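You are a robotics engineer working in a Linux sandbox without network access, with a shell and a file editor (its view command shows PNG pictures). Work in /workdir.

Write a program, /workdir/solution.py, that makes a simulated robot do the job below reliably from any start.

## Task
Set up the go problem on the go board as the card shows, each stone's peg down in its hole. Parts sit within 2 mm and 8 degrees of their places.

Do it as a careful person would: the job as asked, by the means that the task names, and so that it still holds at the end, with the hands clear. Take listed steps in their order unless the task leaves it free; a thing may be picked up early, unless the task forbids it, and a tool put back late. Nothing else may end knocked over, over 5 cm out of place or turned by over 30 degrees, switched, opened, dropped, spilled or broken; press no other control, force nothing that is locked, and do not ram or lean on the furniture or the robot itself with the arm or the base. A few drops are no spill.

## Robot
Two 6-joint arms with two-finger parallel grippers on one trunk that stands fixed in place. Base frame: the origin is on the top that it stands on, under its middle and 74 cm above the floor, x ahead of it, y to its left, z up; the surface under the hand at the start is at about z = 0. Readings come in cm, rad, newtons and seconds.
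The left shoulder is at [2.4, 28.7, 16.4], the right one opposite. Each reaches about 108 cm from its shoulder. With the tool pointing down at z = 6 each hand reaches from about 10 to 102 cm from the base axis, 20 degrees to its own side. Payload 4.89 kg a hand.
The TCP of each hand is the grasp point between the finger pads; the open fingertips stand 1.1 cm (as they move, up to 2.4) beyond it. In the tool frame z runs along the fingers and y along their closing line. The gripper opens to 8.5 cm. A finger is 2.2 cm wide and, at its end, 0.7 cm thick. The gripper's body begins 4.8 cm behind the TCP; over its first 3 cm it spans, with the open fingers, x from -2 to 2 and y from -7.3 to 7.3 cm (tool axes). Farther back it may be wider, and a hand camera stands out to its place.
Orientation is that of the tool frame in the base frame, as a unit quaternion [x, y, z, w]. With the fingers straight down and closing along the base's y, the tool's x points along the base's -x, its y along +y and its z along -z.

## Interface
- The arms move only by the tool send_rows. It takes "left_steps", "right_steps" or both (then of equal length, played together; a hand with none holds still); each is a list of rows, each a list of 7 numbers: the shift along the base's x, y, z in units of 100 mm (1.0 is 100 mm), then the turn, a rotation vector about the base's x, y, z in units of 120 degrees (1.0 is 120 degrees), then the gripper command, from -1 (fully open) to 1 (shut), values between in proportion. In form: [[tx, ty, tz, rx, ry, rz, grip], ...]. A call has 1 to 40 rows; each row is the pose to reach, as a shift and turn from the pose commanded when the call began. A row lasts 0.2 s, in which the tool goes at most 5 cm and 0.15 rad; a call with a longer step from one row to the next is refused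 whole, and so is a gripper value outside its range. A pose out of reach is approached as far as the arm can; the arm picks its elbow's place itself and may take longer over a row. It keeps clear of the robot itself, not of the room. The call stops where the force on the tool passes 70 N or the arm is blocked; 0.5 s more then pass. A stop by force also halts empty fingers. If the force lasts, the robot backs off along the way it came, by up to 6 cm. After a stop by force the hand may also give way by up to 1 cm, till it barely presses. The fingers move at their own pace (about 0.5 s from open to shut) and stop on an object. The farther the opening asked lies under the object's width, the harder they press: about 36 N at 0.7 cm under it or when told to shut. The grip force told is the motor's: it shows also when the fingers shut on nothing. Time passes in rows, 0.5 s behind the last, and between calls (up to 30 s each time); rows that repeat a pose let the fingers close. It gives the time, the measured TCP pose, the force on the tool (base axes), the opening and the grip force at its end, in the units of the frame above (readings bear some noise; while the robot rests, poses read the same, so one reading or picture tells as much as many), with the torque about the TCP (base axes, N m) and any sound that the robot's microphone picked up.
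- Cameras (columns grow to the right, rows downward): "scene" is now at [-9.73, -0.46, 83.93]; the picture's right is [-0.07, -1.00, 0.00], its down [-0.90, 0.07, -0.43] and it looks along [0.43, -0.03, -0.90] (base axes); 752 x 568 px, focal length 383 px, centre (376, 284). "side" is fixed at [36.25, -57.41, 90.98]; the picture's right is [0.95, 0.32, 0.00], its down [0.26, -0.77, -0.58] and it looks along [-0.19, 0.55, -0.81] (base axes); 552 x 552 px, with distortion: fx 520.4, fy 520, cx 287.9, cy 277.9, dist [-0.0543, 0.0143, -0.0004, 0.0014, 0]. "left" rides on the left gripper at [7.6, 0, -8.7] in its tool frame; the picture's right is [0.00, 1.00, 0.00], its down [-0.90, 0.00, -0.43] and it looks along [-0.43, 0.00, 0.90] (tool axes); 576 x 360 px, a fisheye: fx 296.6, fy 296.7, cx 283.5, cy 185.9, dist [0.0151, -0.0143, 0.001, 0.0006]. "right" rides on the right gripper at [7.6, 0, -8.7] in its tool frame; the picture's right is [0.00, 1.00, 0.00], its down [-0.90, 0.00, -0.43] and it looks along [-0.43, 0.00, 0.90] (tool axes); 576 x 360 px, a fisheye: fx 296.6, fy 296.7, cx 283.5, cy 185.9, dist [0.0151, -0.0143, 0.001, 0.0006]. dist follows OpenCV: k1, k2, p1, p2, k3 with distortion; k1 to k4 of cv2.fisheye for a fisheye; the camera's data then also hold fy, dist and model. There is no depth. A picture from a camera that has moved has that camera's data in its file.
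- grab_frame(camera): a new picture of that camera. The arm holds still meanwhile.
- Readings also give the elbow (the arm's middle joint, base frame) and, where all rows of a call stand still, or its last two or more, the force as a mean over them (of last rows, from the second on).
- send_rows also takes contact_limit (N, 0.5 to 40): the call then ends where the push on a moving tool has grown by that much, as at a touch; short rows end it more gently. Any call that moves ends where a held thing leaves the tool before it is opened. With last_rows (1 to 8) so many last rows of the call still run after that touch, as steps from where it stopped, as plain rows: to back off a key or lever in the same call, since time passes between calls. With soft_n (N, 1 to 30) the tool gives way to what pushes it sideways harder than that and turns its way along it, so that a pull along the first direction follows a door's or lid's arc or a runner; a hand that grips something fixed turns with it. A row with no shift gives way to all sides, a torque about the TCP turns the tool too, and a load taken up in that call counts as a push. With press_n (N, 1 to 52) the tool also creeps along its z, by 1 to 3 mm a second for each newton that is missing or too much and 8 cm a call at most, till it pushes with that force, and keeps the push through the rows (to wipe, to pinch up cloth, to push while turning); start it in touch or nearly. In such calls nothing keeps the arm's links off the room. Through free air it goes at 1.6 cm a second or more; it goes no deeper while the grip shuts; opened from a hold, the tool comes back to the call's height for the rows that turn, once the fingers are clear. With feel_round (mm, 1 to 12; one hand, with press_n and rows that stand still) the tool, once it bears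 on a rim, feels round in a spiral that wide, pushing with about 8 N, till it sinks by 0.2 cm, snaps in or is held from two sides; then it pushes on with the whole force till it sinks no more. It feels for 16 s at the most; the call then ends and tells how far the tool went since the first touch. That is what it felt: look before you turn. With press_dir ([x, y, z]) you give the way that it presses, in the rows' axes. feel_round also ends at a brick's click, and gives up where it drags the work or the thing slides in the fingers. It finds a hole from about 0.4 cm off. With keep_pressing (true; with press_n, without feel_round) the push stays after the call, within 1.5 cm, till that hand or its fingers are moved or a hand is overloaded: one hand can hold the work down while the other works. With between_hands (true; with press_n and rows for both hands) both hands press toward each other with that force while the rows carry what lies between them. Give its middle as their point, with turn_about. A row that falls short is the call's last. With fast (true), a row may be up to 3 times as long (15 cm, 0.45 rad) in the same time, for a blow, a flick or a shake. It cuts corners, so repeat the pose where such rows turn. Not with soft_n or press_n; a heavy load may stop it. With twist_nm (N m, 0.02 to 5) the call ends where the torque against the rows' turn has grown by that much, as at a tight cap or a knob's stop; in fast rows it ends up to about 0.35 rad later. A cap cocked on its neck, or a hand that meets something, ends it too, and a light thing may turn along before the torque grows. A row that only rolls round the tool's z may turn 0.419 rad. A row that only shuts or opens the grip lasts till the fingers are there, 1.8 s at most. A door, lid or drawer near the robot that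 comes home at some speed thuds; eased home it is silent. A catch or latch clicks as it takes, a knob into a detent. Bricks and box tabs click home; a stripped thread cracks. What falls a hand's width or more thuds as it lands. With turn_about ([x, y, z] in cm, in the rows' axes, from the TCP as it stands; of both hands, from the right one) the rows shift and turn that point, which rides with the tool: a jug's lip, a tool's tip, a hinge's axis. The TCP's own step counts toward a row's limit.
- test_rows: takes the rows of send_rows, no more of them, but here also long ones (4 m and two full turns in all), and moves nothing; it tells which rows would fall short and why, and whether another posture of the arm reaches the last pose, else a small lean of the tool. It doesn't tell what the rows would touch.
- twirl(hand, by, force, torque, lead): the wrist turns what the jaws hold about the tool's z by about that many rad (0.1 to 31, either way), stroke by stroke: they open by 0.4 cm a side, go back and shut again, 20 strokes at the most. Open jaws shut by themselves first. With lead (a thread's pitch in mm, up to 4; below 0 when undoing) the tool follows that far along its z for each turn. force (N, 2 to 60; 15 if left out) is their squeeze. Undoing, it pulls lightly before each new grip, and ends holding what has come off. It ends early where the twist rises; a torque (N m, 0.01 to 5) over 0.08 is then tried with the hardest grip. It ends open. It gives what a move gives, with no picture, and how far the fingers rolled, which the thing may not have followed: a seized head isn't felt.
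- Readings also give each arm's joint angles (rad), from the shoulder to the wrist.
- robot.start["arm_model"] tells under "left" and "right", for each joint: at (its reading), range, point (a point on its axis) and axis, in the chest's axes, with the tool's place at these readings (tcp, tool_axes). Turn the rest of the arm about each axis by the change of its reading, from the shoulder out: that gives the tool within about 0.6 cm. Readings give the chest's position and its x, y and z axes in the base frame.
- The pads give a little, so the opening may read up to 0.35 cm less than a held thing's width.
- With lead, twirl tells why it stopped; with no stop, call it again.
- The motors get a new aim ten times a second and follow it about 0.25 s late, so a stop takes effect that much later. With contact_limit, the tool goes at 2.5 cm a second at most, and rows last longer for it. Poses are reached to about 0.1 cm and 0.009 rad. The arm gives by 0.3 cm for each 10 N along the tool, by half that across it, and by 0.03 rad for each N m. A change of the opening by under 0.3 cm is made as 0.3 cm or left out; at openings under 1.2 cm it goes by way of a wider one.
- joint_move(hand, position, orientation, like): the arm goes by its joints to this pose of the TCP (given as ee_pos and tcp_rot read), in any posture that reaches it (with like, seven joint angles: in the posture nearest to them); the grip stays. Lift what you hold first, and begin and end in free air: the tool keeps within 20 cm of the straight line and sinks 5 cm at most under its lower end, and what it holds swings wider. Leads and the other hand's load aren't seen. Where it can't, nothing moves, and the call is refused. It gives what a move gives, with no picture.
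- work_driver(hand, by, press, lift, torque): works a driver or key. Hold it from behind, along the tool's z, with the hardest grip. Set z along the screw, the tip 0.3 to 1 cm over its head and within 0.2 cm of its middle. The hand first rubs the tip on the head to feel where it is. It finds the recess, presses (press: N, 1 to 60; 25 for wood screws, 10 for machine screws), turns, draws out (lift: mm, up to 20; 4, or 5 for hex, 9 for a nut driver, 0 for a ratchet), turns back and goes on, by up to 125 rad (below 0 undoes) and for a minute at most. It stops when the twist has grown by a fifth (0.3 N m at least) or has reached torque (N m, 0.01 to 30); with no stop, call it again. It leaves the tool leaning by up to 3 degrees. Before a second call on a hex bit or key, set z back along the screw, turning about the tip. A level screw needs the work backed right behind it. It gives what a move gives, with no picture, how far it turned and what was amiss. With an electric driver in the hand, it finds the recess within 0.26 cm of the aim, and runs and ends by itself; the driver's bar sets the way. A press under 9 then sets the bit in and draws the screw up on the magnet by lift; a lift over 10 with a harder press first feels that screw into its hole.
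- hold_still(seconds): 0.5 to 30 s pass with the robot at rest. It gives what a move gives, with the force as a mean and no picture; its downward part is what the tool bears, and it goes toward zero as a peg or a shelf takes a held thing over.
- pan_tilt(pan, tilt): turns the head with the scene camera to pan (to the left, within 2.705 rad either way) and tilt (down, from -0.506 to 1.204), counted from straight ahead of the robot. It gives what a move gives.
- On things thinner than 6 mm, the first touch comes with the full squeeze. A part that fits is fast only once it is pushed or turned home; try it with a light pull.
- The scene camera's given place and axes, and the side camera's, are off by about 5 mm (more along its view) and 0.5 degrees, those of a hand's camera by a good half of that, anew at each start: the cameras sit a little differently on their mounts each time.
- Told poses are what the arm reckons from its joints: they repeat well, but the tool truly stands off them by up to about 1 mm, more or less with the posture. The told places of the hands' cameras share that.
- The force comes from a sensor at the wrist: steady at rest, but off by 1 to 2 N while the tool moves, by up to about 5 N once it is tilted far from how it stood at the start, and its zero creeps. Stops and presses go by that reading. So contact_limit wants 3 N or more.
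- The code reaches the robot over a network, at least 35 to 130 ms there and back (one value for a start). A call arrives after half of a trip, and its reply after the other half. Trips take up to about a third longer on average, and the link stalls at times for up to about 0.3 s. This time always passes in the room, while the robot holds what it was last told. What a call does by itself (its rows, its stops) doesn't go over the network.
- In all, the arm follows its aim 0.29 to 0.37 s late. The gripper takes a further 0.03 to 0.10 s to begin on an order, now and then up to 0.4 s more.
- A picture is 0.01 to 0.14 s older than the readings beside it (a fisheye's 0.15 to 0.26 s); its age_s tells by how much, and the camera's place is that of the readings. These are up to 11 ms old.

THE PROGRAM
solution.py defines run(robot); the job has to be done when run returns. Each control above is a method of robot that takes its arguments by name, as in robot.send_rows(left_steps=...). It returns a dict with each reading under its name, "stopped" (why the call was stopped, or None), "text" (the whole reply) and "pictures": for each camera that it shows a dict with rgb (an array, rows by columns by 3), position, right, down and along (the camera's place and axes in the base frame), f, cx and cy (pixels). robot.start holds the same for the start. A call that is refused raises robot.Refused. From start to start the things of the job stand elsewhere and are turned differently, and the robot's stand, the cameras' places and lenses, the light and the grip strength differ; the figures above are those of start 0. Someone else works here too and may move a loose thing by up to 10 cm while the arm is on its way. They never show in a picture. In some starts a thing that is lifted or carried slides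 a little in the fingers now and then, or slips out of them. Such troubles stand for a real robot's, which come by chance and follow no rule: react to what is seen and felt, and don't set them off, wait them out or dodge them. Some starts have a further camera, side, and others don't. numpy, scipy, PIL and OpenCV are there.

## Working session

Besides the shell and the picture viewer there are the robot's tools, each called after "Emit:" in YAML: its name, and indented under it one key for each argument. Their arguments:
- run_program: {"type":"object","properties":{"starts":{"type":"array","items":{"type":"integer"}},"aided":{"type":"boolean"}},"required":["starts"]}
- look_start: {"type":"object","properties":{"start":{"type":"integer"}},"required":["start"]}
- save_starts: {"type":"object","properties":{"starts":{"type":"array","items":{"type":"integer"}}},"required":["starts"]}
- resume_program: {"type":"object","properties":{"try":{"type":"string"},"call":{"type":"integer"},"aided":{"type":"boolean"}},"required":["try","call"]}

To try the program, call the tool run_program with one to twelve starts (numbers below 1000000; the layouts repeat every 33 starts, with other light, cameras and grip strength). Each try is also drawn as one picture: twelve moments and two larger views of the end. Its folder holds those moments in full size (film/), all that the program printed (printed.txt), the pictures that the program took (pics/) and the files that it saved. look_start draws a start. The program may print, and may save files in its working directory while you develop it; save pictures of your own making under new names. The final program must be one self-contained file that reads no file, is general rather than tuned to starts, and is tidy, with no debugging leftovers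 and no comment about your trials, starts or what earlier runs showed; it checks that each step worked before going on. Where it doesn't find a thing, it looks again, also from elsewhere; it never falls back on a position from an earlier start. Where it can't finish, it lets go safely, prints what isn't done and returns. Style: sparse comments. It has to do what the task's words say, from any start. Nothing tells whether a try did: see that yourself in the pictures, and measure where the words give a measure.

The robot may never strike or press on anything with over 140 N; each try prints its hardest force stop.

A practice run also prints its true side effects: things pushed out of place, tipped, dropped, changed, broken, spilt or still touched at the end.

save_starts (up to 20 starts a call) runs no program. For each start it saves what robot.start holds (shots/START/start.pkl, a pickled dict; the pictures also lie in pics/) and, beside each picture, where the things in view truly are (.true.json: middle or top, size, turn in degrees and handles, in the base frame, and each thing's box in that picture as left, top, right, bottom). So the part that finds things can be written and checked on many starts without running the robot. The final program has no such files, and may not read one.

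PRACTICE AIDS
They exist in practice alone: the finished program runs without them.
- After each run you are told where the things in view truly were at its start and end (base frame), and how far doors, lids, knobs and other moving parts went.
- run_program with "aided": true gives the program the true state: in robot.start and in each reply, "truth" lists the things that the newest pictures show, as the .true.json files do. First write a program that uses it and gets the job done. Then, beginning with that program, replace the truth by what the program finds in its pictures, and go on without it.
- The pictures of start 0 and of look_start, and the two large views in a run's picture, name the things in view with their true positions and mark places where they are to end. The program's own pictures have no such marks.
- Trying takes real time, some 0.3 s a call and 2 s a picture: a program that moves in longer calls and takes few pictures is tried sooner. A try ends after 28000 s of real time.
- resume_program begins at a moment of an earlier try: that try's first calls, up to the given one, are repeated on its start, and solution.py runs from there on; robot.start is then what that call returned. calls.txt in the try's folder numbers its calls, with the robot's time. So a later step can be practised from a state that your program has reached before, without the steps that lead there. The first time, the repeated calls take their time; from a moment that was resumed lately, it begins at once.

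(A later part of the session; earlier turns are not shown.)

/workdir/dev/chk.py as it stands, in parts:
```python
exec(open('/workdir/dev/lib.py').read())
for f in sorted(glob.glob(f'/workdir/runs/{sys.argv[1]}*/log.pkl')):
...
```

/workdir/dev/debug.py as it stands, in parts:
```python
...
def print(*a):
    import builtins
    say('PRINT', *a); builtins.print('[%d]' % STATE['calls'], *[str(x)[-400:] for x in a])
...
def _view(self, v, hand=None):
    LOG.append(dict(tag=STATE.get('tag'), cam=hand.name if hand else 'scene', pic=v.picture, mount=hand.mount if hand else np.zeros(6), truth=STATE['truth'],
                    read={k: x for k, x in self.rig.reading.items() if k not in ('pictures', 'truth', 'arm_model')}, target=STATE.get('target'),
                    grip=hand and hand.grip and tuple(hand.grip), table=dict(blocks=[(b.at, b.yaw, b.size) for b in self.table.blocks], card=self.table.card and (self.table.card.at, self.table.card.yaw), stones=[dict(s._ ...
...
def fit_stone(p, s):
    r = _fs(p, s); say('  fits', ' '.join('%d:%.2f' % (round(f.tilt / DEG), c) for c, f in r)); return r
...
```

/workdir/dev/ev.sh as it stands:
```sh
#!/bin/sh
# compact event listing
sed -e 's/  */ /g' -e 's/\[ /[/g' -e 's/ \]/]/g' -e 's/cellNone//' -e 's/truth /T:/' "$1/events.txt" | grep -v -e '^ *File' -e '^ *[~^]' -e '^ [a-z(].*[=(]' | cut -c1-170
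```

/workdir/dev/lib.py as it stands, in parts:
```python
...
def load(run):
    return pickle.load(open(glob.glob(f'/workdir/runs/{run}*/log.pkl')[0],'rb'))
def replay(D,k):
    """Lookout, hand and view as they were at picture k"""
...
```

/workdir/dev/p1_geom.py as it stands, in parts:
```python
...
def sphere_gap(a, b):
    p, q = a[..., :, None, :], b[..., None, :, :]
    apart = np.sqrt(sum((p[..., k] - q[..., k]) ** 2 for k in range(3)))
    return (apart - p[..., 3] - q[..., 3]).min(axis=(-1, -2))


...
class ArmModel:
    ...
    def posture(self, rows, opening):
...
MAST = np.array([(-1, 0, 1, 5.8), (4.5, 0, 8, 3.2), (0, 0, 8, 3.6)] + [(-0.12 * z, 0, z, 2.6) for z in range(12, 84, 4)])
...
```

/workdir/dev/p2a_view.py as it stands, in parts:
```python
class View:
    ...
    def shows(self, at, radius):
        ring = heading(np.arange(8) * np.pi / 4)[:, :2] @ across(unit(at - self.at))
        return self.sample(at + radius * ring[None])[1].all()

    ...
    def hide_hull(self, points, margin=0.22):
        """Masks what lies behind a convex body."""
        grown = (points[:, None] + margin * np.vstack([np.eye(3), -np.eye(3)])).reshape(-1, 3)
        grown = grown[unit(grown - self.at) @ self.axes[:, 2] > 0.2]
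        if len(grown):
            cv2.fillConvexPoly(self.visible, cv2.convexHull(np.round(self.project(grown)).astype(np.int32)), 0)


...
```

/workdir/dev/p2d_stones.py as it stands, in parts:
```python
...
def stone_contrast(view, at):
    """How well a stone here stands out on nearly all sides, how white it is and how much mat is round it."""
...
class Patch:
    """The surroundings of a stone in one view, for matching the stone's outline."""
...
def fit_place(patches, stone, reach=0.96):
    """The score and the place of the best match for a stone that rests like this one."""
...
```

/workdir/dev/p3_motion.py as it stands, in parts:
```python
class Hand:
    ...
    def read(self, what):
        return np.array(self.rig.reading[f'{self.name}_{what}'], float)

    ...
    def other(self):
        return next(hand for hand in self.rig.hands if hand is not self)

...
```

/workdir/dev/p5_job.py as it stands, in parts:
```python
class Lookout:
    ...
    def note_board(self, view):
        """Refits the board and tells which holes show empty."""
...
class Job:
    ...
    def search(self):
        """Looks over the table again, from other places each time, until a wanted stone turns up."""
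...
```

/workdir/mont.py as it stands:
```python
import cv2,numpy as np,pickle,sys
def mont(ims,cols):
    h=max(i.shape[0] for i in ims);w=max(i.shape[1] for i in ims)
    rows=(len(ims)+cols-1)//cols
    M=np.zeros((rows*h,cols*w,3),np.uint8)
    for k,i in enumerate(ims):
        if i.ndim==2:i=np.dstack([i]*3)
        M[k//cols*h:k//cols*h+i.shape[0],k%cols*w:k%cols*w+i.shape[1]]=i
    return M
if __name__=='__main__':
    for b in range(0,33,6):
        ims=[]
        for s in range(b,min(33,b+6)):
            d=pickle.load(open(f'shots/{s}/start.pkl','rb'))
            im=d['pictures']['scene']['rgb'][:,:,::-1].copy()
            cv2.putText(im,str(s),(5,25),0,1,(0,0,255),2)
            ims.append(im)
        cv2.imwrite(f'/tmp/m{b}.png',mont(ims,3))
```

View /tmp/a.png

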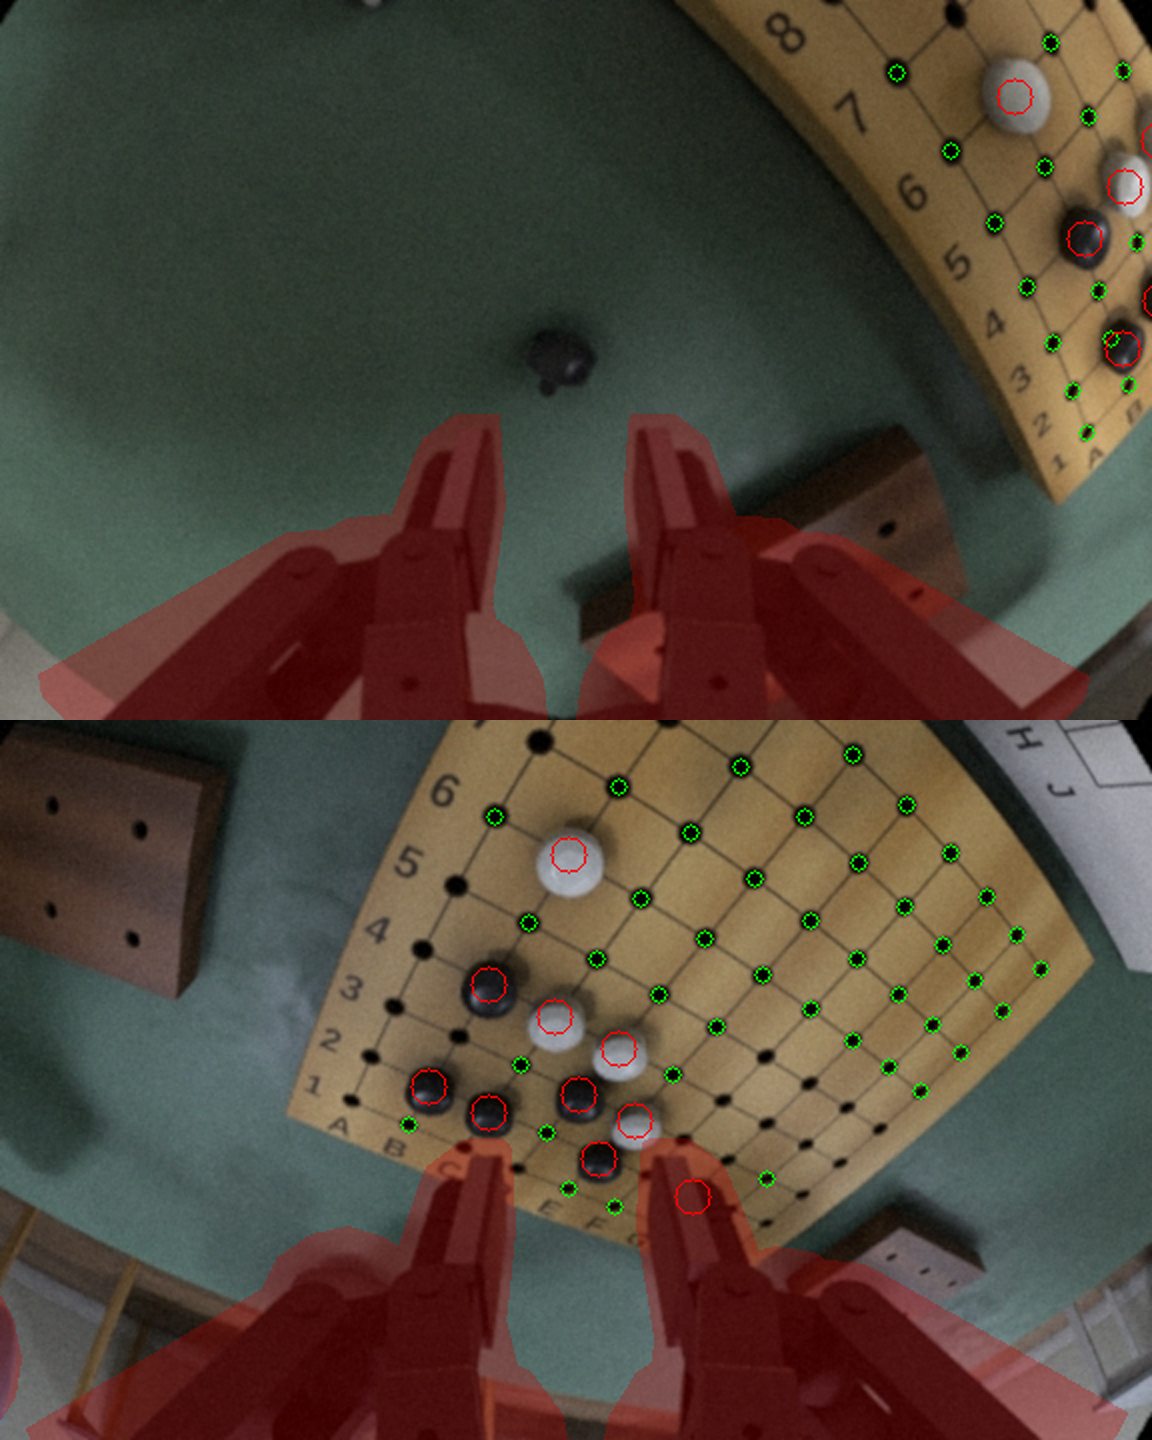

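```bash
cd /workdir; for s in 42 23 64 19 49; do echo == $s; sh dev/ev.sh runs/016_start$s | grep -v -e peck -e fits | grep -B5 -A2 -e 'no way' -e 'fell short' -e 'met some' ; done
```

```text
== 42
[283/69] refused right hand would fall short: row 1, 2 (row 1: the arm would meet the robot's body; short by 3.6 cm and 0.524 rad; no clear posture reaches the last po
[284/69] refused right hand would fall short: row 2, 3 (row 2: the arm would meet the robot's body; short by 1.9 cm and 0.332 rad; no clear posture reaches the last po
[285/69] refused right hand would fall short: row 2, 3 (row 2: the arm would meet the robot's body; short by 1.9 cm and 0.332 rad; no clear posture reaches the last po
[286/69] refused right hand would fall short: row 4 (row 4: the arm would meet the robot's body; short by 0.9 cm and 0.0 rad; no clear posture reaches the last pose fr
[287/69] refused right hand would fall short: row 5 (row 5: the arm would meet the robot's body; short by 0.9 cm and 0.0 rad; no clear posture reaches the last pose fr
[287/69] PRINT Trying again: there is no way for the right hand.
[293/71] measure right white [14.63 -33.82 1.3] t0 y0 
[300/73] is white [14.61 -33.83 1.3] t0 y0  2 T:white [14.7, -33.8, 1.1] t0
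--
[301/73] refused right hand would fall short: row 1 (row 1: the arm would meet the robot's body; short by 0.9 cm and 0.122 rad; no clear posture reaches the last pose 
[302/73] refused right hand would fall short: row 2 (row 2: the arm would meet the robot's body; short by 0.7 cm and 0.105 rad; no clear posture reaches the last pose 
[303/73] refused right hand would fall short: row 2 (row 2: the arm would meet the robot's body; short by 0.7 cm and 0.105 rad; no clear posture reaches the last pose 
[304/73] refused right hand would fall short: row 4 (row 4: the arm would meet the robot's body; short by 0.8 cm and 0.0 rad; no clear posture reaches the last pose fr
[305/73] refused right hand would fall short: row 4 (row 4: the arm would meet the robot's body; short by 0.8 cm and 0.017 rad; no clear posture reaches the last pose 
[305/73] PRINT Trying again: there is no way for the right hand.
[313/75] measure left white [14.61 -33.83 1.3] t0 y0 
[313/75] is white [14.61 -33.83 1.3] t0 y0  0 T:white [14.7, -33.8, 1.1] t0
--
[319/76] refused right hand would fall short: row 3, 4, 5 (row 3: the arm would meet the robot's body; short by 1.7 cm and 0.401 rad; no clear posture reaches the last
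[320/76] refused right hand would fall short: row 6 (row 6: the arm would meet the robot's body; short by 1.0 cm and 0.105 rad; no clear posture reaches the last pose 
[321/76] refused right hand would fall short: row 6, 7 (row 6: the arm would meet the robot's body; short by 0.7 cm and 0.035 rad; no clear posture reaches the last po
[324/77] is white [14.61 -33.79 1.3] t0 y0  2 T:white [14.7, -33.8, 1.1] t0
[326/77] plan c2.7 left idle14 y195 p-35 off[0.75 0. 1.99] h1.0 o3.2 -> (4, 2) y-89 p-35 o3.2 s0.27
[331/78] FOLLOW the arm fell short left [15.2 -33.48 8.96 -2.86 -0.61] [15.1 -33.67 6.36 -2.87 -0.61]
[332/78] FOLLOW the arm fell short left [15.2 -33.48 8.95 -2.86 -0.61] [15.1 -33.67 3.36 -2.87 -0.61]
[332/78] touched [0.1 0.19 5.59] [-1.2 -1.6 0.1]
[333/78] PRINT Trying again: the fingers met something.
[346/80] measure right white [14.59 -33.81 1.3] t0 y0 
[352/82] is white [14.61 -33.81 1.3] t0 y0  2 T:white [14.7, -33.8, 1.1] t0
[352/82] plan c2.6 right idle25 y210 p-35 off[0.75 0. 1.99] h1.0 o3.2 -> (4, 2) y-89 p-35 o3.2 s0.27
[360/83] FOLLOW the arm fell short right [15.12 -33.6 4.44 -2.61 -0.61] [15.11 -33.61 8.46 -2.61 -0.61]
[360/83] picked at [14.61 -33.83 1.3] op 2.08
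[361/83] refused right hand would fall short: row 1 (row 1: the arm would meet the robot's body; short by 5.3 cm and 0.0 rad; another posture of the arm reaches the la
== 23
 white [9.13 -9.59 1.1] t0 y0  n2
 white [28.68 -26.74 3.5] t0 y0  n2
[66/19] measure left black [24.67 41.6 1.1] t0 y0 
[75/22] is black [24.69 41.5 1.3] t0 y0  3 T:black [24.7, 41.5, 1.1] t0
[78/22] plan c1.7 right idle14 y74 p0 off[0. 0. 1.99] h1.0 o3.2 -> (1, 1) y59 p0 o3.2 s0.15
[79/22] PRINT Trying again: there is no way for the right hand.
[85/24] measure left black [29.93 24.28 1.1] t0 y0 
[91/26] is black [30.24 24.11 1.3] t0 y0  2 T:black [30.2, 24.1, 1.1] t0
--
[329/80] held [20.06 10.66 7.54] T:black [20.1, 10.6, 7.3] t0 op 2.08
[334/81] left black [19.96 10.65 3.17] t0 y0 cell(2, 1) T:black [20.0, 10.6, 3.0] t0
[334/81] measure left black [24.69 41.5 1.3] t0 y0 
[343/84] is black [24.68 41.45 1.3] t0 y0  3 T:black [24.7, 41.5, 1.1] t0
[345/84] plan c1.9 right idle14 y105 p0 off[0. 0. 1.99] h1.0 o3.2 -> (4, 1) y7 p0 o3.2 s0.15
[345/84] PRINT Trying again: there is no way for the right hand.
[353/86] measure right black [24.68 41.45 1.3] t0 y0 
[359/88] is black [24.71 41.48 1.3] t0 y0  2 T:black [24.7, 41.5, 1.1] t0
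== 64
[257/65] held [28.29 5.66 7.67] T:white [28.3, 5.7, 7.4] t0 op 2.08
[262/66] left white [28.29 5.66 3.07] t0 y0 cell(4, 2) T:white [28.4, 5.6, 3.0] t0
[264/66] measure left black [23.69 41.4 1.1] t0 y0 
[276/70] is black [23.86 41.18 1.3] t0 y0  4 T:black [23.9, 41.2, 1.1] t0
[278/70] plan c2.0 right idle14 y89 p0 off[0. 0. 1.99] h1.0 o3.2 -> (4, 1) y7 p0 o3.2 s0.15
[278/70] PRINT Trying again: there is no way for the right hand.
[289/73] measure right white [29.53 -27.9 1.1] t0 y0 
[295/75] is white [29.54 -27.75 1.3] t0 y0  2 T:white [29.6, -27.7, 1.1] t0
--
[326/82] held [31.03 11.29 7.53] T:white [31.0, 11.3, 7.3] t0 op 2.08
[331/83] left white [31.14 11.23 3.06] t0 y0 cell(2, 3) T:white [31.2, 11.3, 3.0] t0
[333/83] measure left black [23.86 41.18 1.3] t0 y0 
[342/86] is black [23.88 41.13 1.3] t0 y0  3 T:black [23.9, 41.2, 1.1] t0
[345/86] plan c2.1 right idle14 y-90 p0 off[0. 0. 1.99] h1.0 o3.2 -> (4, 1) y7 p0 o3.2 s0.15
[345/86] PRINT Trying again: there is no way for the right hand.
[353/88] measure right black [23.88 41.13 1.3] t0 y0 
[369/93] is black [23.85 41.2 1.3] t0 y0  5 T:black [23.9, 41.2, 1.1] t0
== 19
[197/52] held [17.7 8.88 7.74] T:black [17.7, 8.8, 7.5] t1 op 2.09
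[202/53] left black [17.7 8.89 3.24] t0 y0 cell(2, 1) T:black [17.7, 8.9, 3.0] t0
[204/53] measure right white [23.84 -29.68 1.1] t0 y0 
[214/56] is white [24.03 -29.66 1.] t49 y288  3 T:white [23.9, -29.4, 0.8] t49
[216/56] plan c3.9 left idle14 y268 p14 off[0.75 0. 2.19] h0.9 o3.2 -> (6, 1) y-59 p-35 o3.2 s0.11
[216/56] PRINT Trying again: there is no way for the left hand.
[226/58] measure right white [16.88 -24.81 1.1] t0 y0 
[232/60] is white [17.15 -24.65 1.3] t0 y0  2 T:white [17.1, -24.6, 1.1] t0
--
[336/84] held [20.58 6.08 7.64] T:black [20.6, 6.1, 7.3] t1 op 2.09
[342/85] left black [20.54 6.1 3.22] t0 y0 cell(3, 2) T:black [20.6, 6.2, 3.0] t0
[344/85] measure right white [23.85 -30.1 1.1] t0 y0 
[353/88] is white [24.05 -29.64 1.] t49 y288  3 T:white [23.9, -29.4, 0.8] t49
[356/88] plan c3.9 left idle14 y268 p14 off[0.75 0. 2.19] h0.9 o3.2 -> (6, 1) y-59 p-35 o3.2 s0.11
[356/88] PRINT Trying again: there is no way for the left hand.
[366/90] measure right white [24.05 -29.64 1.] t49 y288 
[376/93] is white [24.06 -29.65 1.] t49 y288  3 T:white [23.9, -29.4, 0.8] t49
[379/93] plan c4.0 left idle14 y448 p-14 off[-0.75 0. 2.19] h0.9 o3.2 -> (6, 1) y-59 p35 o3.2 s0.11
[379/93] PRINT Trying again: there is no way for the left hand.
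[387/95] measure left white [24.06 -29.65 1.] t49 y288 
[396/98] is white [23.97 -29.64 1.] t49 y284  3 T:white [23.9, -29.4, 0.8] t49
== 49
[322/77] plan c0.9 right idle25 y-48 p0 off[0. 0. 1.99] h1.0 o3.2 -> (4, 2) y-93 p0 o3.2 s0.15
[329/78] picked at [19.79 -12.76 1.3] op 2.08
[340/81] held [27.36 6.16 7.66] T:black [27.5, 9.1, 3.0] t0 op 2.08
[345/82] left white [27.2 6.17 3.14] t0 y0 cell(4, 2) T:white [27.3, 6.3, 3.0] t0
[347/82] measure left black [18.32 37.38 1.1] t0 y0 
[355/84] FOLLOW the arm fell short left [27.32 38.32 7.64 1.67 0.11] [19.94 34.51 7.65 2.09 -0.52]
[355/84] PRINT Trying again: the arm fell short.
[361/86] measure left black [18.33 37.31 1.1] t0 y0 
[371/89] is black [18.43 37.23 1.3] t0 y0  3 T:black [18.4, 37.2, 1.1] t0
```

```bash
cd /workdir; cat > /tmp/tab.py <<'E'
import re,glob,sys
rows=[]
for f in sorted(sum((glob.glob(f'/workdir/runs/{p}*/events.txt') for p in sys.argv[1:]),[])):
    st=None;cur=None
    for l in open(f):
        l=re.sub(r' +',' ',l)
        m=re.search(r' is (\w+) \[.*?\] t(\d+) y(-?\d+)',l)
        if m: st=(int(m[2]),int(m[3]))
        m=re.search(r'plan c(\S+) (\w+) idle\d+ y(-?\d+) p(-?\d+) off\[ ?(\S+) +\S+ +(\S+) ?\] h(\S+) o\S+ -> (\(.*?\)|\d+) y\S+ p(-?\d+)',l)
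        if m:
            cur=dict(run=f.split('/')[-2][4:],tilt=st[0],slant=(int(m[3])-st[1]+90)%180-90,p=int(m[4]),x=m[5],z=m[6],to=m[8],lp=m[9],n=0); rows.append(cur)
        if cur is None: continue
        m=re.search(r'picked at .* op (\S+)',l)
        if m: cur['op']=m[1]
        m=re.search(r'held .* t(\d+) op (\S+)',l)
        if m: cur['ht']=m[1]
        if 'peck' in l: cur['n']+=1
        if 'Trying again' in l and 'fail' not in cur and 'done' not in cur: cur['fail']=l.split('again: ')[1][:22].strip()
        if 'measure' in l or ' left ' in l and 'plan' not in l: cur['done']=1
for r in sorted((r for r in rows if r['tilt'] in (49,90) and 'op' in r),key=lambda r:(r['tilt'],abs(r['slant']),abs(float(r['x'])))):
    print(r['run'],r['tilt'],'sl',r['slant'],'p',r['p'],'x',r['x'],'z',r['z'],'->',r['to'],r['lp'],'op',r['op'],'t',r.get('ht'),'n',r['n'],r.get('fail',''))
E
python3 /tmp/tab.py 016 013
```

```text
start14 49 sl 0 p -35 x 0. z 2.19 -> (3, 3) 14 op 2.04 t 1 n 1 
start32 49 sl 0 p 42 x 0. z 2.36 -> (3, 2) -7 op 2.09 t 0 n 1 
start42 49 sl 0 p 49 x 0. z 2.36 -> (4, 1) 0 op 2.08 t 2 n 1 
start10 49 sl 0 p 49 x -0.3 z 1.99 -> (1, 5) 0 op 2.07 t 1 n 1 
start10 49 sl 0 p 49 x -0.3 z 1.99 -> (1, 1) 0 op 2.03 t 1 n 2 
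start14 49 sl 0 p 49 x -0.3 z 1.99 -> (6, 1) 0 op 2.04 t 1 n 3 
start6 49 sl 0 p 49 x -0.3 z 1.99 -> (2, 3) 0 op 2.09 t 0 n 1 
start15 49 sl 0 p 49 x -0.3 z 1.99 -> (1, 1) 0 op 2.04 t 1 n 1 
start15 49 sl 0 p 49 x -0.3 z 1.99 -> (3, 2) 0 op 2.04 t 0 n 1 
start19 49 sl 0 p 49 x -0.3 z 1.99 -> (6, 1) 0 op 2.09 t 0 n 1 
start19 49 sl 0 p 49 x -0.3 z 1.99 -> (4, 2) 0 op 2.09 t 0 n 1 
start22 49 sl 0 p 49 x -0.3 z 1.99 -> (4, 2) 0 op 2.03 t 0 n 1 
start22 49 sl 0 p 49 x -0.3 z 1.99 -> (2, 1) 0 op 2.03 t 0 n 1 
start28 49 sl 0 p 49 x -0.3 z 1.99 -> (6, 1) 0 op 2.04 t 0 n 1 
start28 49 sl 0 p 49 x -0.3 z 1.99 -> (4, 1) 0 op 2.04 t 0 n 29 the peg does not find
start49 49 sl 0 p 49 x -0.3 z 1.99 -> (1, 1) 0 op 2.05 t 0 n 3 
start54 49 sl 0 p 49 x -0.3 z 1.99 -> (1, 1) 0 op 2.03 t 1 n 9 the peg does not find
start54 49 sl 0 p 49 x -0.3 z 1.99 -> (4, 1) 0 op 2.03 t 1 n 1 
start64 49 sl 0 p -42 x 0.3 z 1.99 -> (3, 2) 7 op 2.05 t 0 n 1 
start15 49 sl 0 p 0 x -0.55 z 2.19 -> (4, 2) 49 op 2.04 t 0 n 1 
start54 49 sl 0 p 0 x -0.55 z 2.19 -> (4, 2) 49 op 2.09 t 1 n 3 
start59 49 sl -9 p 0 x -0.75 z 2.19 -> (6, 1) 49 op 2.16 t 8 n 3 
start0 49 sl -10 p -42 x 0.3 z 1.99 -> (3, 2) 7 op 2.16 t 8 n 4 
start19 49 sl -10 p 7 x 0.75 z 2.19 -> (6, 1) -42 op 2.20 t 14 n 29 the peg does not find
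start19 49 sl -10 p -14 x -0.75 z 2.19 -> (4, 2) 35 op 2.09 t 154 n 45 the peg does not find
start6 49 sl 20 p -14 x -0.75 z 2.19 -> (6, 1) 35 op 2.24 t None n 0 the place for the ston
start28 49 sl 32 p -42 x 0. z 2.36 -> 49 -42 op 2.16 t None n 0 
start15 49 sl 32 p 14 x 0.75 z 2.19 -> (3, 3) -35 op 2.18 t 27 n 37 the peg does not find
start54 49 sl 32 p 0 x -0.75 z 2.19 -> (1, 5) 49 op 2.20 t 23 n 29 the peg does not find
start0 90 sl 0 p -21 x 0. z 2.19 -> 49 20 op 2.12 t None n 0 
start10 90 sl 0 p 0 x 0. z 2.19 -> 49 -41 op 2.03 t None n 0 
start14 90 sl 0 p 0 x 0. z 2.19 -> 49 -41 op 2.04 t None n 0 
start14 90 sl 0 p 0 x 0. z 2.19 -> 49 -41 op 2.07 t None n 0 
start15 90 sl 0 p 0 x 0. z 2.36 -> 49 41 op 2.04 t None n 0 
start19 90 sl 0 p 0 x 0. z 2.19 -> 49 -41 op 2.09 t None n 0 
start22 90 sl 0 p 0 x 0. z 2.19 -> 49 -41 op 2.08 t None n 0 
start22 90 sl 0 p 0 x 0. z 2.19 -> 49 -41 op 2.08 t None n 0 
start28 90 sl 0 p 7 x 0. z 2.36 -> 49 48 op 2.07 t None n 0 
start32 90 sl 0 p 0 x 0. z 2.19 -> 49 -41 op 2.03 t None n 0 
start49 90 sl 0 p 0 x 0. z 2.19 -> 49 -41 op 2.08 t None n 0 
start54 90 sl 0 p -21 x 0. z 2.19 -> 49 20 op 2.09 t None n 0 
start54 90 sl 0 p 0 x 0. z 2.19 -> 49 -41 op 2.03 t None n 0 
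start15 90 sl -1 p 0 x 0. z 2.19 -> 49 41 op 2.04 t None n 0 
start10 90 sl -10 p 7 x 0. z 2.19 -> 49 -34 op 2.15 t None n 0 
start64 90 sl 10 p 0 x 0.3 z 2.19 -> 49 -41 op 2.15 t None n 0 
```

```bash
cd /workdir; cat > /tmp/a.py <<'E'
exec(open('/workdir/dev/lib.py').read())
res=[]
for f in sorted(glob.glob('/workdir/runs/016_*/log.pkl')):
    D=pickle.load(open(f,'rb')); n=len(D['log'])
    pat={}
    for k in (n-3,n-2,n-1):
        lo,h,v=replay(D,k); v.hide_hull(lo.table.card.face_points,0.6); lo.note_board(v)
        for s in lo.table.stones:
            if s.cell and v.shows(s.at,1.3):
                p=Patch(v,s); pat.setdefault(s.cell,[]).append((p,s,v))
    out=[]
    for c,L in pat.items():
        s=L[-1][1]; ps=[x[0] for x in L]
        fits=fit_stone(ps,s)
        seated=next(f for f in fits if f[1].tilt==0 and f[1].at[2]<s.floor+.5); other=next(f for f in fits if f is not seated)
        w=[stone_contrast(v,t.at)[1] for p,t,v in L]
        offs=[np.linalg.norm(fit_place([p],t,.64)[1].at-t.at) for p,t,v in L]
        res.append((len(L),seated[0],other[0]/seated[0],np.linalg.norm(seated[1].at-s.at),np.nanmean(w)*(1 if s.colour=='white' else -1),max(offs)))
        out.append('%d:%.2f/%.2f'%(len(L),res[-1][2],res[-1][3]))
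    print(f.split('/')[-2],' '.join(out))
r=np.array(res)
print(np.nanpercentile(r,[0,2,10,50,90,98,100],axis=0))
E
time python3 /tmp/a.py
```

```text
016_start15 3:0.84/0.09 3:0.76/0.09 2:0.87/0.14 3:0.69/0.12 1:0.93/0.06 2:0.87/0.11 3:0.63/0.09 3:0.79/0.10 2:0.86/0.13 2:0.83/0.07
016_start19 3:0.77/0.05 3:0.90/0.12 3:0.66/0.12 1:0.93/0.03 3:0.94/0.16 3:0.65/0.15 2:0.69/0.15 2:0.78/0.15 1:0.92/0.14 1:0.90/0.06
016_start22 3:0.74/0.08 2:0.84/0.07 3:0.64/0.04 3:0.70/0.08 3:0.81/0.08 3:0.77/0.11 2:0.78/0.02 2:0.79/0.08 3:0.73/0.13
016_start23 3:0.63/0.09 2:0.84/0.12 3:0.69/0.10 2:0.86/0.11 3:0.88/0.13 2:0.93/0.09 3:0.82/0.14 3:0.72/0.12 3:0.86/0.12 3:0.74/0.05
016_start28 3:0.85/0.09 3:0.82/0.04 3:0.69/0.07 3:0.66/0.10 1:1.02/0.15 3:0.89/0.11 3:0.65/0.08 2:0.82/0.05 2:0.81/0.05 3:0.66/0.06
016_start29 3:0.75/0.08 3:0.80/0.10 3:0.68/0.04 2:0.75/0.08 3:0.65/0.13 3:0.73/0.05 3:0.61/0.05 3:0.68/0.06 1:0.95/0.07
016_start32 3:0.85/0.19 3:0.87/0.10 3:0.76/0.20 2:0.86/0.10 2:0.72/0.04 2:0.94/0.11 3:0.87/0.14 3:0.79/0.16 3:0.76/0.10 2:0.80/0.16
016_start42 2:0.83/0.08 2:0.76/0.10 1:1.02/0.07 1:0.93/0.10 3:0.74/0.13 3:0.63/0.15 3:0.75/0.12 3:0.64/0.07 3:0.74/0.11 3:0.68/0.10
016_start49 3:0.86/0.08 3:1.03/0.26 3:0.64/0.06 3:0.68/0.17 2:0.68/0.09 3:0.83/0.13 3:0.80/0.19 3:0.94/0.22 1:0.94/0.06 1:0.91/0.14
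016_start54 1:1.02/0.09 2:0.69/0.04 3:0.63/0.05 1:1.04/0.05 3:0.75/0.14 3:0.78/0.09 3:0.53/0.08 3:0.80/0.14 2:0.77/0.03 3:0.62/0.07
016_start59 3:0.83/0.04 3:0.98/0.09 2:1.01/0.15 3:0.67/0.04 3:0.83/0.10 3:0.69/0.05 3:1.03/0.09 3:0.72/0.05 3:0.82/0.10 2:0.71/0.07
016_start64 2:0.89/0.05 3:0.90/0.11 3:0.80/0.08 2:0.77/0.07 3:0.66/0.09 3:0.61/0.10 3:0.77/0.08 3:0.93/0.04 3:1.05/0.17 3:0.86/0.08
[[1.   0.47 0.53 0.02 0.23 0.02]
 [1.   0.47 0.62 0.03 0.23 0.03]
 [1.7  0.52 0.65 0.05 0.3  0.06]
 [3.   0.62 0.79 0.09 1.06 0.11]
 [3.   0.73 0.94 0.15 1.28 0.19]
 [3.   0.75 1.03 0.2  1.39 0.25]
 [3.   0.79 1.05 0.26 1.63 0.32]]
real	1m37.343s
user	1m36.871s
sys	0m0.532s
```

```bash
cd /workdir; cat > /tmp/b.py <<'E'
import re,glob,sys,collections
C=collections.Counter()
for f in sorted(sum((glob.glob(f'/workdir/runs/{p}*/events.txt') for p in sys.argv[1:]),[])):
    fits=[]
    for l in open(f):
        l=re.sub(r' +',' ',l)
        if ' measure ' in l: fits=[]
        if ' fits ' in l: fits.append(l.split('fits ')[1].strip())
        m=re.search(r' is (\w+) \[(.*?)\] t(\d+) y(-?\d+) \S+ (\d+) truth (\w+) \[(.*?)\] t(\d+)',l)
        if m:
            C[int(m[5])]+=1
            bad=abs(int(m[3])-int(m[8]))>12 or m[1]!=m[6]
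            if int(m[5]) not in (2,3) or bad: print(f.split('/')[-2],m[1],m[2],'t',m[3],'n',m[5],'T',m[6],m[8],'BAD' if bad else '','|',' / '.join(' '.join(x.split()[:2]) for x in fits))
print(C)
E
python3 /tmp/b.py 016 013
```

```text
013_start14 black 24.23 41.93 1.3  t 0 n 4 T black 0  | 0:0.38 49:0.34 / 0:0.35 49:0.35 / 0:0.38 49:0.33
016_start19 white 43.8 -4.99 1.1  t 0 n 0 T white 157 BAD | 49:0.64 180:0.59 / 49:0.57 180:0.57 / 49:0.54 180:0.53 / 49:0.49 180:0.48
016_start19 white 44.26 -5. 1.  t 49 n 5 T white 157 BAD | 49:0.64 0:0.58 / 49:0.58 180:0.54 / 49:0.49 180:0.46 / 49:0.47 180:0.44
016_start28 black 15.6 32.98 1.  t 49 n 0 T black 49  | 
016_start28 black 16.94 35.96 1.3  t 0 n 5 T black 0  | 0:0.53 49:0.50 / 0:0.51 49:0.48 / 0:0.51 49:0.48 / 0:0.51 49:0.48
016_start42 white  14.61 -33.83 1.3  t 0 n 0 T white 0  | 
016_start59 white 31.98 -0.16 3.18 t 0 n 4 T white 0  | 0:0.64 180:0.55 / 0:0.63 180:0.55 / 0:0.61 180:0.51
016_start64 black 23.86 41.18 1.3  t 0 n 4 T black 0  | 0:0.43 49:0.35 / 0:0.41 49:0.37 / 0:0.42 49:0.33
016_start64 black 23.85 41.2 1.3  t 0 n 5 T black 0  | 0:0.34 49:0.31 / 0:0.35 49:0.33 / 0:0.36 49:0.36 / 0:0.37 49:0.34
Counter({2: 125, 3: 86, 4: 3, 0: 3, 5: 3})
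```

```bash
cd /workdir; sh dev/ev.sh runs/016_start28 | grep -v -e peck -e fits | grep -B7 -e 'did not get' -e 'met some' | cut -c1-150
```

```text
[116/30] refused left hand would fall short: row 7 (row 7: the arm would meet the robot's body; short by 0.5 cm and 0.052 rad; no clear posture reache
[117/30] refused left hand would fall short: row 6 (row 6: the arm would meet the robot's body; short by 0.3 cm and 0.017 rad; no clear posture reache
[124/32] is black [16.89 35.95 1.3] t0 y0  3 T:black [16.9, 36.0, 1.1] t0
[124/32] plan c2.5 left idle25 y94 p-42 off[0.75 0. 1.99] h1.0 o3.2 -> (1, 1) y79 p-42 o3.2 s0.27
[128/33] FOLLOW the arm fell short left [16.95 35.19 8.09 1.65 -0.74] [16.95 35.14 6.28 1.65 -0.73]
[129/33] FOLLOW the arm fell short left [16.95 35.19 8.1 1.65 -0.74] [16.95 35.14 3.28 1.65 -0.73]
[129/33] touched [0. 0.05 4.82] [-0.6 -0.8 1.2]
[130/33] PRINT Trying again: the fingers met something.
[136/35] measure left white [14.53 2.7 1.1] t0 y0 
[142/37] is white [14.53 3.02 1.3] t0 y0  2 T:white [14.6, 3.0, 1.1] t0
[142/37] plan c0.3 left idle25 y57 p0 off[0. 0. 1.99] h1.0 o3.2 -> (6, 1) y72 p0 o3.2 s0.15
[150/38] PRINT Trying again: the fingers did not get the stone by its rim.
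--
[282/68] left white [30.71 8.83 3.17] t0 y0 cell(3, 3) T:white [30.7, 8.9, 3.0] t0
[284/68] measure left black [15.62 32.99 1.1] t0 y0 
[294/71] is black [15.61 32.99 1.] t49 y36  3 T:black [15.5, 32.9, 0.8] t49
[294/71] plan c8.8 left idle25 y235 p56 off[-0.3 0. 2.19] h1.0 o3.2 -> 49 y292 p56 o3.2 s0.00
[299/72] FOLLOW the arm fell short left [14.68 31.66 7.49 -2.16 0.98] [14.69 31.63 5.48 -2.16 0.98]
[300/72] FOLLOW the arm fell short left [14.68 31.66 7.5 -2.16 0.98] [14.69 31.63 2.48 -2.16 0.98]
[300/72] touched [-0.01 0.03 5.02] [-1.5 -1.5 1.7]
[301/72] PRINT Trying again: the fingers met something.
--
[365/86] refused left hand would fall short: row 7 (row 7: the arm would meet the robot's body; short by 0.4 cm and 0.035 rad; no clear posture reache
[366/86] refused left hand would fall short: row 7 (row 7: the arm would meet the robot's body; short by 0.3 cm and 0.017 rad; no clear posture reache
[373/88] is black [16.87 35.95 1.3] t0 y0  3 T:black [16.9, 36.0, 1.1] t0
[373/88] plan c3.1 left idle25 y-85 p42 off[-0.75 0. 1.99] h1.0 o3.2 -> (4, 1) y12 p42 o3.2 s0.27
[378/89] FOLLOW the arm fell short left [16.93 35.18 8.07 -1.49 0.73] [16.93 35.18 6.28 -1.49 0.73]
[379/89] FOLLOW the arm fell short left [16.93 35.19 7.96 -1.49 0.73] [16.93 35.18 3.28 -1.49 0.73]
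[379/89] touched [0. 0.01 4.68] [-0.6 -0.9 1.8]
[380/89] PRINT Trying again: the fingers met something.
[386/91] measure left black [15.61 32.99 1.] t49 y36 
[395/94] is black [15.62 32.98 1.] t49 y36  3 T:black [15.5, 32.9, 0.8] t49
[395/94] plan c9.8 left idle25 y235 p56 off[-0.3 0. 2.19] h1.0 o3.2 -> 49 y292 p56 o3.2 s0.00
[401/95] FOLLOW the arm fell short left [14.71 31.65 5.98 -2.17 0.98] [14.68 31.62 2.48 -2.16 0.98]
[401/95] touched [0.03 0.03 3.5] [-1.6 -1.2 2.2]
[402/95] PRINT Trying again: the fingers met something.
```

```bash
cd /workdir; cat > /tmp/a.py <<'E'
exec(open('/workdir/dev/lib.py').read())
cases=[('016_start28','left',[16.95,35.19,8.09,1.65,-0.74],3.2),('016_start28','left',[14.68,31.66,7.49,-2.16,0.98],3.2),('016_start28','left',[16.93,35.18,8.07,-1.49,0.73],3.2),
('016_start28','left',[14.71,31.65,5.98,-2.17,0.98],3.2),('016_start42','right',[15.12,-33.6,4.44,-2.61,-0.61],2.1),('016_start49','left',[27.32,38.32,7.64,1.67,0.11],3.2)]
for run,name,row,op in cases:
    D=load(run); lo,h,v=replay(D,20); h=next(h for h in lo.rig.hands if h.name==name)
    for dz in (0,-3,3):
        r=np.array([row],float); r[0,2]+=dz
        p=h.model.posture(r,op)
        parts=dict(elbow=p.limb[:,:4],fore=p.limb[:,4:13],w1=p.limb[:,13:17],w2=p.limb[:,17:],hand=p.hand)
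        roots=dict(foot=p.root[:,:2],col=p.root[:,2:5],sh=p.root[:,5:8],upper=p.root[:,8:])
        print(run,name,dz,' '.join('%s-%s %.1f'%(a,b,sphere_gap(x,y)[0]) for a,x in parts.items() for b,y in roots.items() if a!='elbow' and sphere_gap(x,y)[0]<5 and (a,b)!=('fore','upper')),
              '| hand-fore %.1f hand-w1 %.1f'%(sphere_gap(p.hand,parts['fore'])[0],sphere_gap(p.hand[:,-5:],parts['w1'])[0]),'mast %.1f'%sphere_gap(np.concatenate([p.limb,p.hand],1),MAST)[0])
E
python3 /tmp/a.py; grep -h "refused" runs/016_start*/events.txt | sed -e 's/.*(row [0-9]*: //' -e 's/;.*//' | sort | uniq -c; cat dev/probe.py
```

```text
016_start28 left 0 hand-col 4.0 hand-sh 3.9 | hand-fore 5.3 hand-w1 4.8 mast 20.6
016_start28 left -3 hand-foot 3.8 hand-col 3.8 | hand-fore 5.3 hand-w1 4.8 mast 20.3
016_start28 left 3 hand-col 3.8 hand-sh 3.4 | hand-fore 5.3 hand-w1 4.8 mast 20.8
016_start28 left 0 hand-foot 4.4 hand-col 3.6 hand-sh 4.9 | hand-fore 1.0 hand-w1 1.0 mast 7.7
016_start28 left -3 hand-foot 3.1 hand-col 3.6 | hand-fore 1.0 hand-w1 1.0 mast 7.5
016_start28 left 3 hand-col 3.5 hand-sh 4.1 | hand-fore 1.0 hand-w1 1.0 mast 7.7
016_start28 left 0 hand-col 4.0 hand-sh 3.8 | hand-fore 3.4 hand-w1 3.5 mast 20.7
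016_start28 left -3 hand-foot 3.8 hand-col 3.8 hand-sh 5.0 | hand-fore 3.4 hand-w1 3.5 mast 20.5
016_start28 left 3 hand-col 3.8 hand-sh 3.4 | hand-fore 3.4 hand-w1 3.5 mast 20.9
016_start28 left 0 hand-foot 3.7 hand-col 3.5 | hand-fore 0.9 hand-w1 0.9 mast 7.6
016_start28 left -3 w2-upper 4.9 hand-foot 2.7 hand-col 3.8 | hand-fore 0.9 hand-w1 0.9 mast 7.5
016_start28 left 3 hand-col 3.6 hand-sh 4.4 | hand-fore 0.9 hand-w1 0.9 mast 7.7
016_start42 right 0 hand-sh 3.0 | hand-fore 8.0 hand-w1 6.9 mast 19.9
016_start42 right -3 hand-foot 4.3 hand-sh 3.8 | hand-fore 8.0 hand-w1 6.9 mast 19.4
016_start42 right 3 hand-sh 3.1 | hand-fore 8.0 hand-w1 6.9 mast 20.9
016_start49 left 0 hand-sh 3.3 hand-upper 4.7 | hand-fore 8.3 hand-w1 9.9 mast 3.8
016_start49 left -3 fore-col 2.7 fore-sh 4.8 w1-col 2.8 w1-sh 3.7 w1-upper 4.0 w2-sh 3.1 w2-upper 2.7 hand-sh 4.2 | hand-fore 8.3 hand-w1 9.9 mast 4.7
016_start49 left 3 hand-sh 3.1 hand-upper 4.6 | hand-fore 8.3 hand-w1 9.9 mast 3.5
     47 the arm would meet the robot's body
import pickle,time
def run(robot):
    T=Table()
    for t in robot.start['truth']:
        at=np.array([*t['centre'][:2],0.]); yaw=t['yaw']*DEG
        if t['name']=='go board': T.board=Board(at,yaw,BOARD_SIZE)
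        if 'card' in t['name']: T.card=Card(at,yaw+np.pi/2,CARD_SIZE)
        if 'rack' in t['name']: T.racks.append(Block(at,yaw,RACK_SIZE))
    rig=Rig(robot,T); out=[]; rng=np.random.default_rng(0)
    for h in rig.hands: h.line(h.pose.shifted(max(42-h.pose.at[2],0)*UP),settle=0)
    for h in rig.hands: rig.park(h); h.set_opening(3.2)
    def in_reach(hand,rows):
        t0=time.time()
        try: text=robot.test_rows(**hand.steps(rows))['text']
        except robot.Refused as e: text='REFUSED short '+str(e)
        out.append(dict(hand=hand.name,start=hand.pose.as_row(),rows=rows,text=text,dt=time.time()-t0,joints=hand.read('joint angles'),other=hand.other.pose.as_row(),goal=True))
        return 'short' not in text
    for h in rig.hands[::-1]:
        n=0
        while n<170:
            r=rng.uniform(14,40); a=rng.uniform(-110,80)*DEG*h.model.side
            at=h.model.base*[1,1,0]+r*heading(a)+rng.uniform(2,11)*UP
            if at[0]<5 or abs(at[1])>60: continue
            g=Pose(at,rng.uniform(-np.pi,np.pi),rng.choice([0,0,0,15,-15,-30,30,45,56,-45])*DEG)
            if rig.body_gap(h,g.as_row()[None],3.2)[0]<0 or rig.finger_gap(g.as_row()[None],3.2)[0]<0.1: continue
            asked=[]
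            def once(hand,rows):
                asked.append(1)
                return in_reach(hand,rows) or len(asked)>=2
            rig.in_reach=once
            rig.route(h,g); n+=1
    pickle.dump(out,open('probe.pkl','wb'))
    print(len(out),sum('short' in o['text'] for o in out),np.mean([o['dt'] for o in out]))
```

```bash
cd /workdir; ls runs/*/probe.pkl; cat > /tmp/a.py <<'E'
exec(open('/workdir/dev/lib.py').read())
cases=[('016_start28','left',[16.95,35.19,8.09,1.65,-0.74],3.2),('016_start28','left',[14.68,31.66,7.49,-2.16,0.98],3.2),('016_start28','left',[16.93,35.18,8.07,-1.49,0.73],3.2),
('016_start28','left',[14.71,31.65,5.98,-2.17,0.98],3.2),('016_start42','right',[15.12,-33.6,4.44,-2.61,-0.61],2.1),('016_start49','left',[27.32,38.32,7.64,1.67,0.11],3.2)]
for run,name,row,op in cases:
    D=load(run); lo,h,v=replay(D,20); h=next(h for h in lo.rig.hands if h.name==name)
    for dz in (0,-3):
        r=np.array([row],float); r[0,2]+=dz
        p=h.model.posture(r,op)
        end=p.limb[0,12,:3]; 
        print(run,dz,'span %.1f'%np.linalg.norm(end-h.model.base),'elbow',p.limb[0,0,:3],'end',end,'corner',p.limb[0,16,:3],'centre',p.limb[0,-1,:3],'turn %.2f'%p.wrist_turn[0])
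m=D['start']['arm_model']['left']; print(m['range'],h.model.upper,h.model.fore,h.model.offset,h.model.upper_offset,h.model.wrist,h.model.tool)
E
python3 /tmp/a.py
```

```text
runs/011_start0/probe.pkl
016_start28 0 span 19.7 elbow [-8.35 50.69 55.45] end [17.63 34.95 30.68] corner [10.69 23.49 30.68] centre [18.24 18.92 25.97] turn 2.34
016_start28 -3 span 17.7 elbow [-4.54 48.38 57.07] end [17.63 34.95 27.68] corner [10.69 23.49 27.68] centre [18.24 18.92 22.97] turn 2.34
016_start28 0 span 19.1 elbow [ 2.58 49.59 58.08] end [12.49 27.61 27.17] corner [ 0.28 22.1  27.17] centre [ 3.51 14.94 20.98] turn -0.73
016_start28 -3 span 17.6 elbow [ 4.96 44.31 58.83] end [12.49 27.61 24.17] corner [ 0.28 22.1  24.17] centre [ 3.51 14.94 17.98] turn -0.73
016_start28 0 span 19.6 elbow [-8.76 50.81 55.27] end [17.48 35.14 30.72] corner [10.61 23.64 30.72] centre [18.23 19.09 26.11] turn -0.81
016_start28 -3 span 17.5 elbow [-4.96 48.54 56.94] end [17.48 35.14 27.72] corner [10.61 23.64 27.72] centre [18.23 19.09 23.11] turn -0.81
016_start28 0 span 18.2 elbow [ 3.7  47.17 58.52] end [12.39 27.71 25.62] corner [ 0.16 22.24 25.62] centre [ 3.37 15.05 19.47] turn -0.74
016_start28 -3 span 16.8 elbow [ 6.33 41.28 58.9 ] end [12.39 27.71 22.62] corner [ 0.16 22.24 22.62] centre [ 3.37 15.05 16.47] turn -0.74
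016_start42 0 span 19.2 elbow [ -8.76 -43.37  56.24] end [ 19.9  -40.69  29.63] corner [ 18.66 -27.35  29.63] centre [ 27.07 -26.57  24.28] turn -2.77
016_start42 -3 span 17.3 elbow [ -3.84 -42.91  57.74] end [ 19.9  -40.69  26.63] corner [ 18.66 -27.35  26.63] centre [ 27.07 -26.57  21.28] turn -2.77
016_start49 0 span 17.1 elbow [-18.35  23.85  46.16] end [11.04 45.75 32.27] corner [19.05 35.   32.27] centre [27.06 40.96 31.7 ] turn 1.03
016_start49 -3 span 14.3 elbow [-16.34  25.35  48.52] end [11.04 45.75 29.27] corner [19.05 35.   29.27] centre [27.06 40.96 28.7 ] turn 1.03
[[-2.96706, 2.96706], [-1.65806, 1.95477], [0.0, 0.0], [0.03491, 2.86234], [-1.15192, 4.76475], [-2.96706, 2.96706], [-3.05433, 3.05433]] 42.509044325251764 39.19973081768814 13.402836 13.801468000000002 9.998655999999999 24.208045
```

```bash
cd /workdir; cat > /tmp/a.py <<'E'
exec(open('/workdir/dev/lib.py').read())
import re
P=pickle.load(open('runs/011_start0/probe.pkl','rb'))
D=load('016_start28'); lo,h,v=replay(D,20); H={h.name:h for h in lo.rig.hands}
out=[]
for o in P:
    h=H[o['hand']]; p=h.model.posture(o['rows'],3.2); span=np.linalg.norm(p.limb[:,12,:3]-h.model.base,axis=1)
    m=re.search(r'short: row ([\d, ]+) \(',o['text']); bad=[int(x)-1 for x in m[1].split(',')] if m else []
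    g=sphere_gap(p.hand,p.root); w=sphere_gap(p.limb[:,11:],p.root[:,:8])
    for k in range(len(span)):
        if k==len(span)-1 and (not bad or bad==[k]): out.append((span[k],g[k],w[k],bool(bad)))
out=np.array(out); out=out[out[:,1]>2.6]
for a,b in ((0,18),(18,19),(19,20),(20,21),(21,22),(22,24),(24,28),(28,99)):
    s=out[(out[:,0]>=a)&(out[:,0]<b)]; print(a,b,len(s),s[:,3].sum())
print(out[out[:,3]>0]); print(out[(out[:,3]==0)&(out[:,0]<21.5)])
E
python3 /tmp/a.py
```

```text
0 18 27 2.0
18 19 16 0.0
19 20 19 0.0
20 21 14 0.0
21 22 21 0.0
22 24 30 0.0
24 28 74 0.0
28 99 128 0.0
[[16.26  3.04  4.67  1.  ]
 [16.26  3.04  4.67  1.  ]]
[[19.9  12.89  7.75  0.  ]
 [20.56  9.93  8.87  0.  ]
 [21.   14.31  8.89  0.  ]
 [19.49  8.58  7.85  0.  ]
 [19.1   4.95  7.49  0.  ]
 [20.7  18.51  8.16  0.  ]
 [21.37 11.39  9.6   0.  ]
 [21.3   8.66  9.77  0.  ]
 [16.04  9.04  4.24  0.  ]
 [19.46  7.28  7.95  0.  ]
 [21.38 16.55  9.07  0.  ]
 [19.83 12.82  7.59  0.  ]
 [21.14 13.53  9.05  0.  ]
 [19.02  6.49  7.49  0.  ]
 [21.42  5.41  9.94  0.  ]
 [17.18  5.05  5.7   0.  ]
 [18.14 11.9   6.09  0.  ]
 [21.18 11.76  8.89  0.  ]
 [17.84  5.14  6.24  0.  ]
 [21.02  3.76  9.4   0.  ]
 [18.22 13.54  5.84  0.  ]
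 [17.17  9.51  5.21  0.  ]
 [17.23  5.88  5.66  0.  ]
 [20.17  6.68  8.72  0.  ]
 [18.06  5.46  6.6   0.  ]
 [17.84 14.49  5.4   0.  ]
 [20.   14.78  7.74  0.  ]
 [16.12  5.65  4.14  0.  ]
 [15.99  5.89  4.5   0.  ]
 [19.35  3.87  7.84  0.  ]
 [18.    8.13  6.31  0.  ]
 [20.36  9.79  8.62  0.  ]
 [19.45  8.31  7.8   0.  ]
 [16.3   4.91  4.88  0.  ]
 [19.08  8.69  7.37  0.  ]
 [19.59 10.2   7.69  0.  ]
 [18.42  5.77  6.84  0.  ]
 [18.83  9.31  7.14  0.  ]
 [16.11  4.62  4.47  0.  ]
 [18.48  7.41  6.91  0.  ]
 [18.28 12.32  6.16  0.  ]
 [19.51  4.45  7.98  0.  ]
 [20.15 15.26  7.86  0.  ]
 [19.06  3.49  7.42  0.  ]
 [20.87  8.41  9.29  0.  ]
 [16.32  7.74  4.53  0.  ]
 [17.94 14.97  5.62  0.  ]
 [19.63  7.85  8.06  0.  ]
 [21.07  8.08  9.48  0.  ]
 [20.47 14.52  8.03  0.  ]
 [17.73 15.73  5.15  0.  ]
 [21.06  5.81  9.52  0.  ]
 [19.42 10.94  7.39  0.  ]
 [17.08 13.85  4.71  0.  ]
 [17.57  4.35  5.95  0.  ]
 [18.88  7.55  7.3   0.  ]
 [16.6   3.59  4.87  0.  ]
 [20.17 12.53  8.14  0.  ]
 [21.12 16.96  8.62  0.  ]
 [19.15 13.26  7.    0.  ]
 [20.1   8.24  8.54  0.  ]
 [18.41 12.37  6.22  0.  ]
 [18.43  4.32  6.81  0.  ]
 [20.78  9.72  9.06  0.  ]
 [19.14 10.22  7.25  0.  ]
 [21.01  4.73  9.41  0.  ]
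 [16.71 11.08  4.61  0.  ]
 [17.7   4.77  6.15  0.  ]
 [20.62 12.84  8.63  0.  ]
 [18.68  7.    7.05  0.  ]
 [20.54  4.09  9.01  0.  ]
 [18.66  5.23  7.57  0.  ]
 [16.61 14.13  4.09  0.  ]
 [19.25  6.25  7.63  0.  ]
 [17.23  4.59  5.92  0.  ]
 [17.41  8.66  5.6   0.  ]
 [19.07 11.95  6.94  0.  ]
 [17.56 12.56  5.12  0.  ]
 [18.93  7.14  7.36  0.  ]
 [17.02  8.93  5.45  0.  ]
 [18.12 16.2   5.54  0.  ]
 [20.82  5.79  9.11  0.  ]
 [18.91  8.95  7.16  0.  ]
 [18.8   8.13  7.09  0.  ]
 [17.71  5.74  6.13  0.  ]
 [21.29  8.11  9.74  0.  ]]
```

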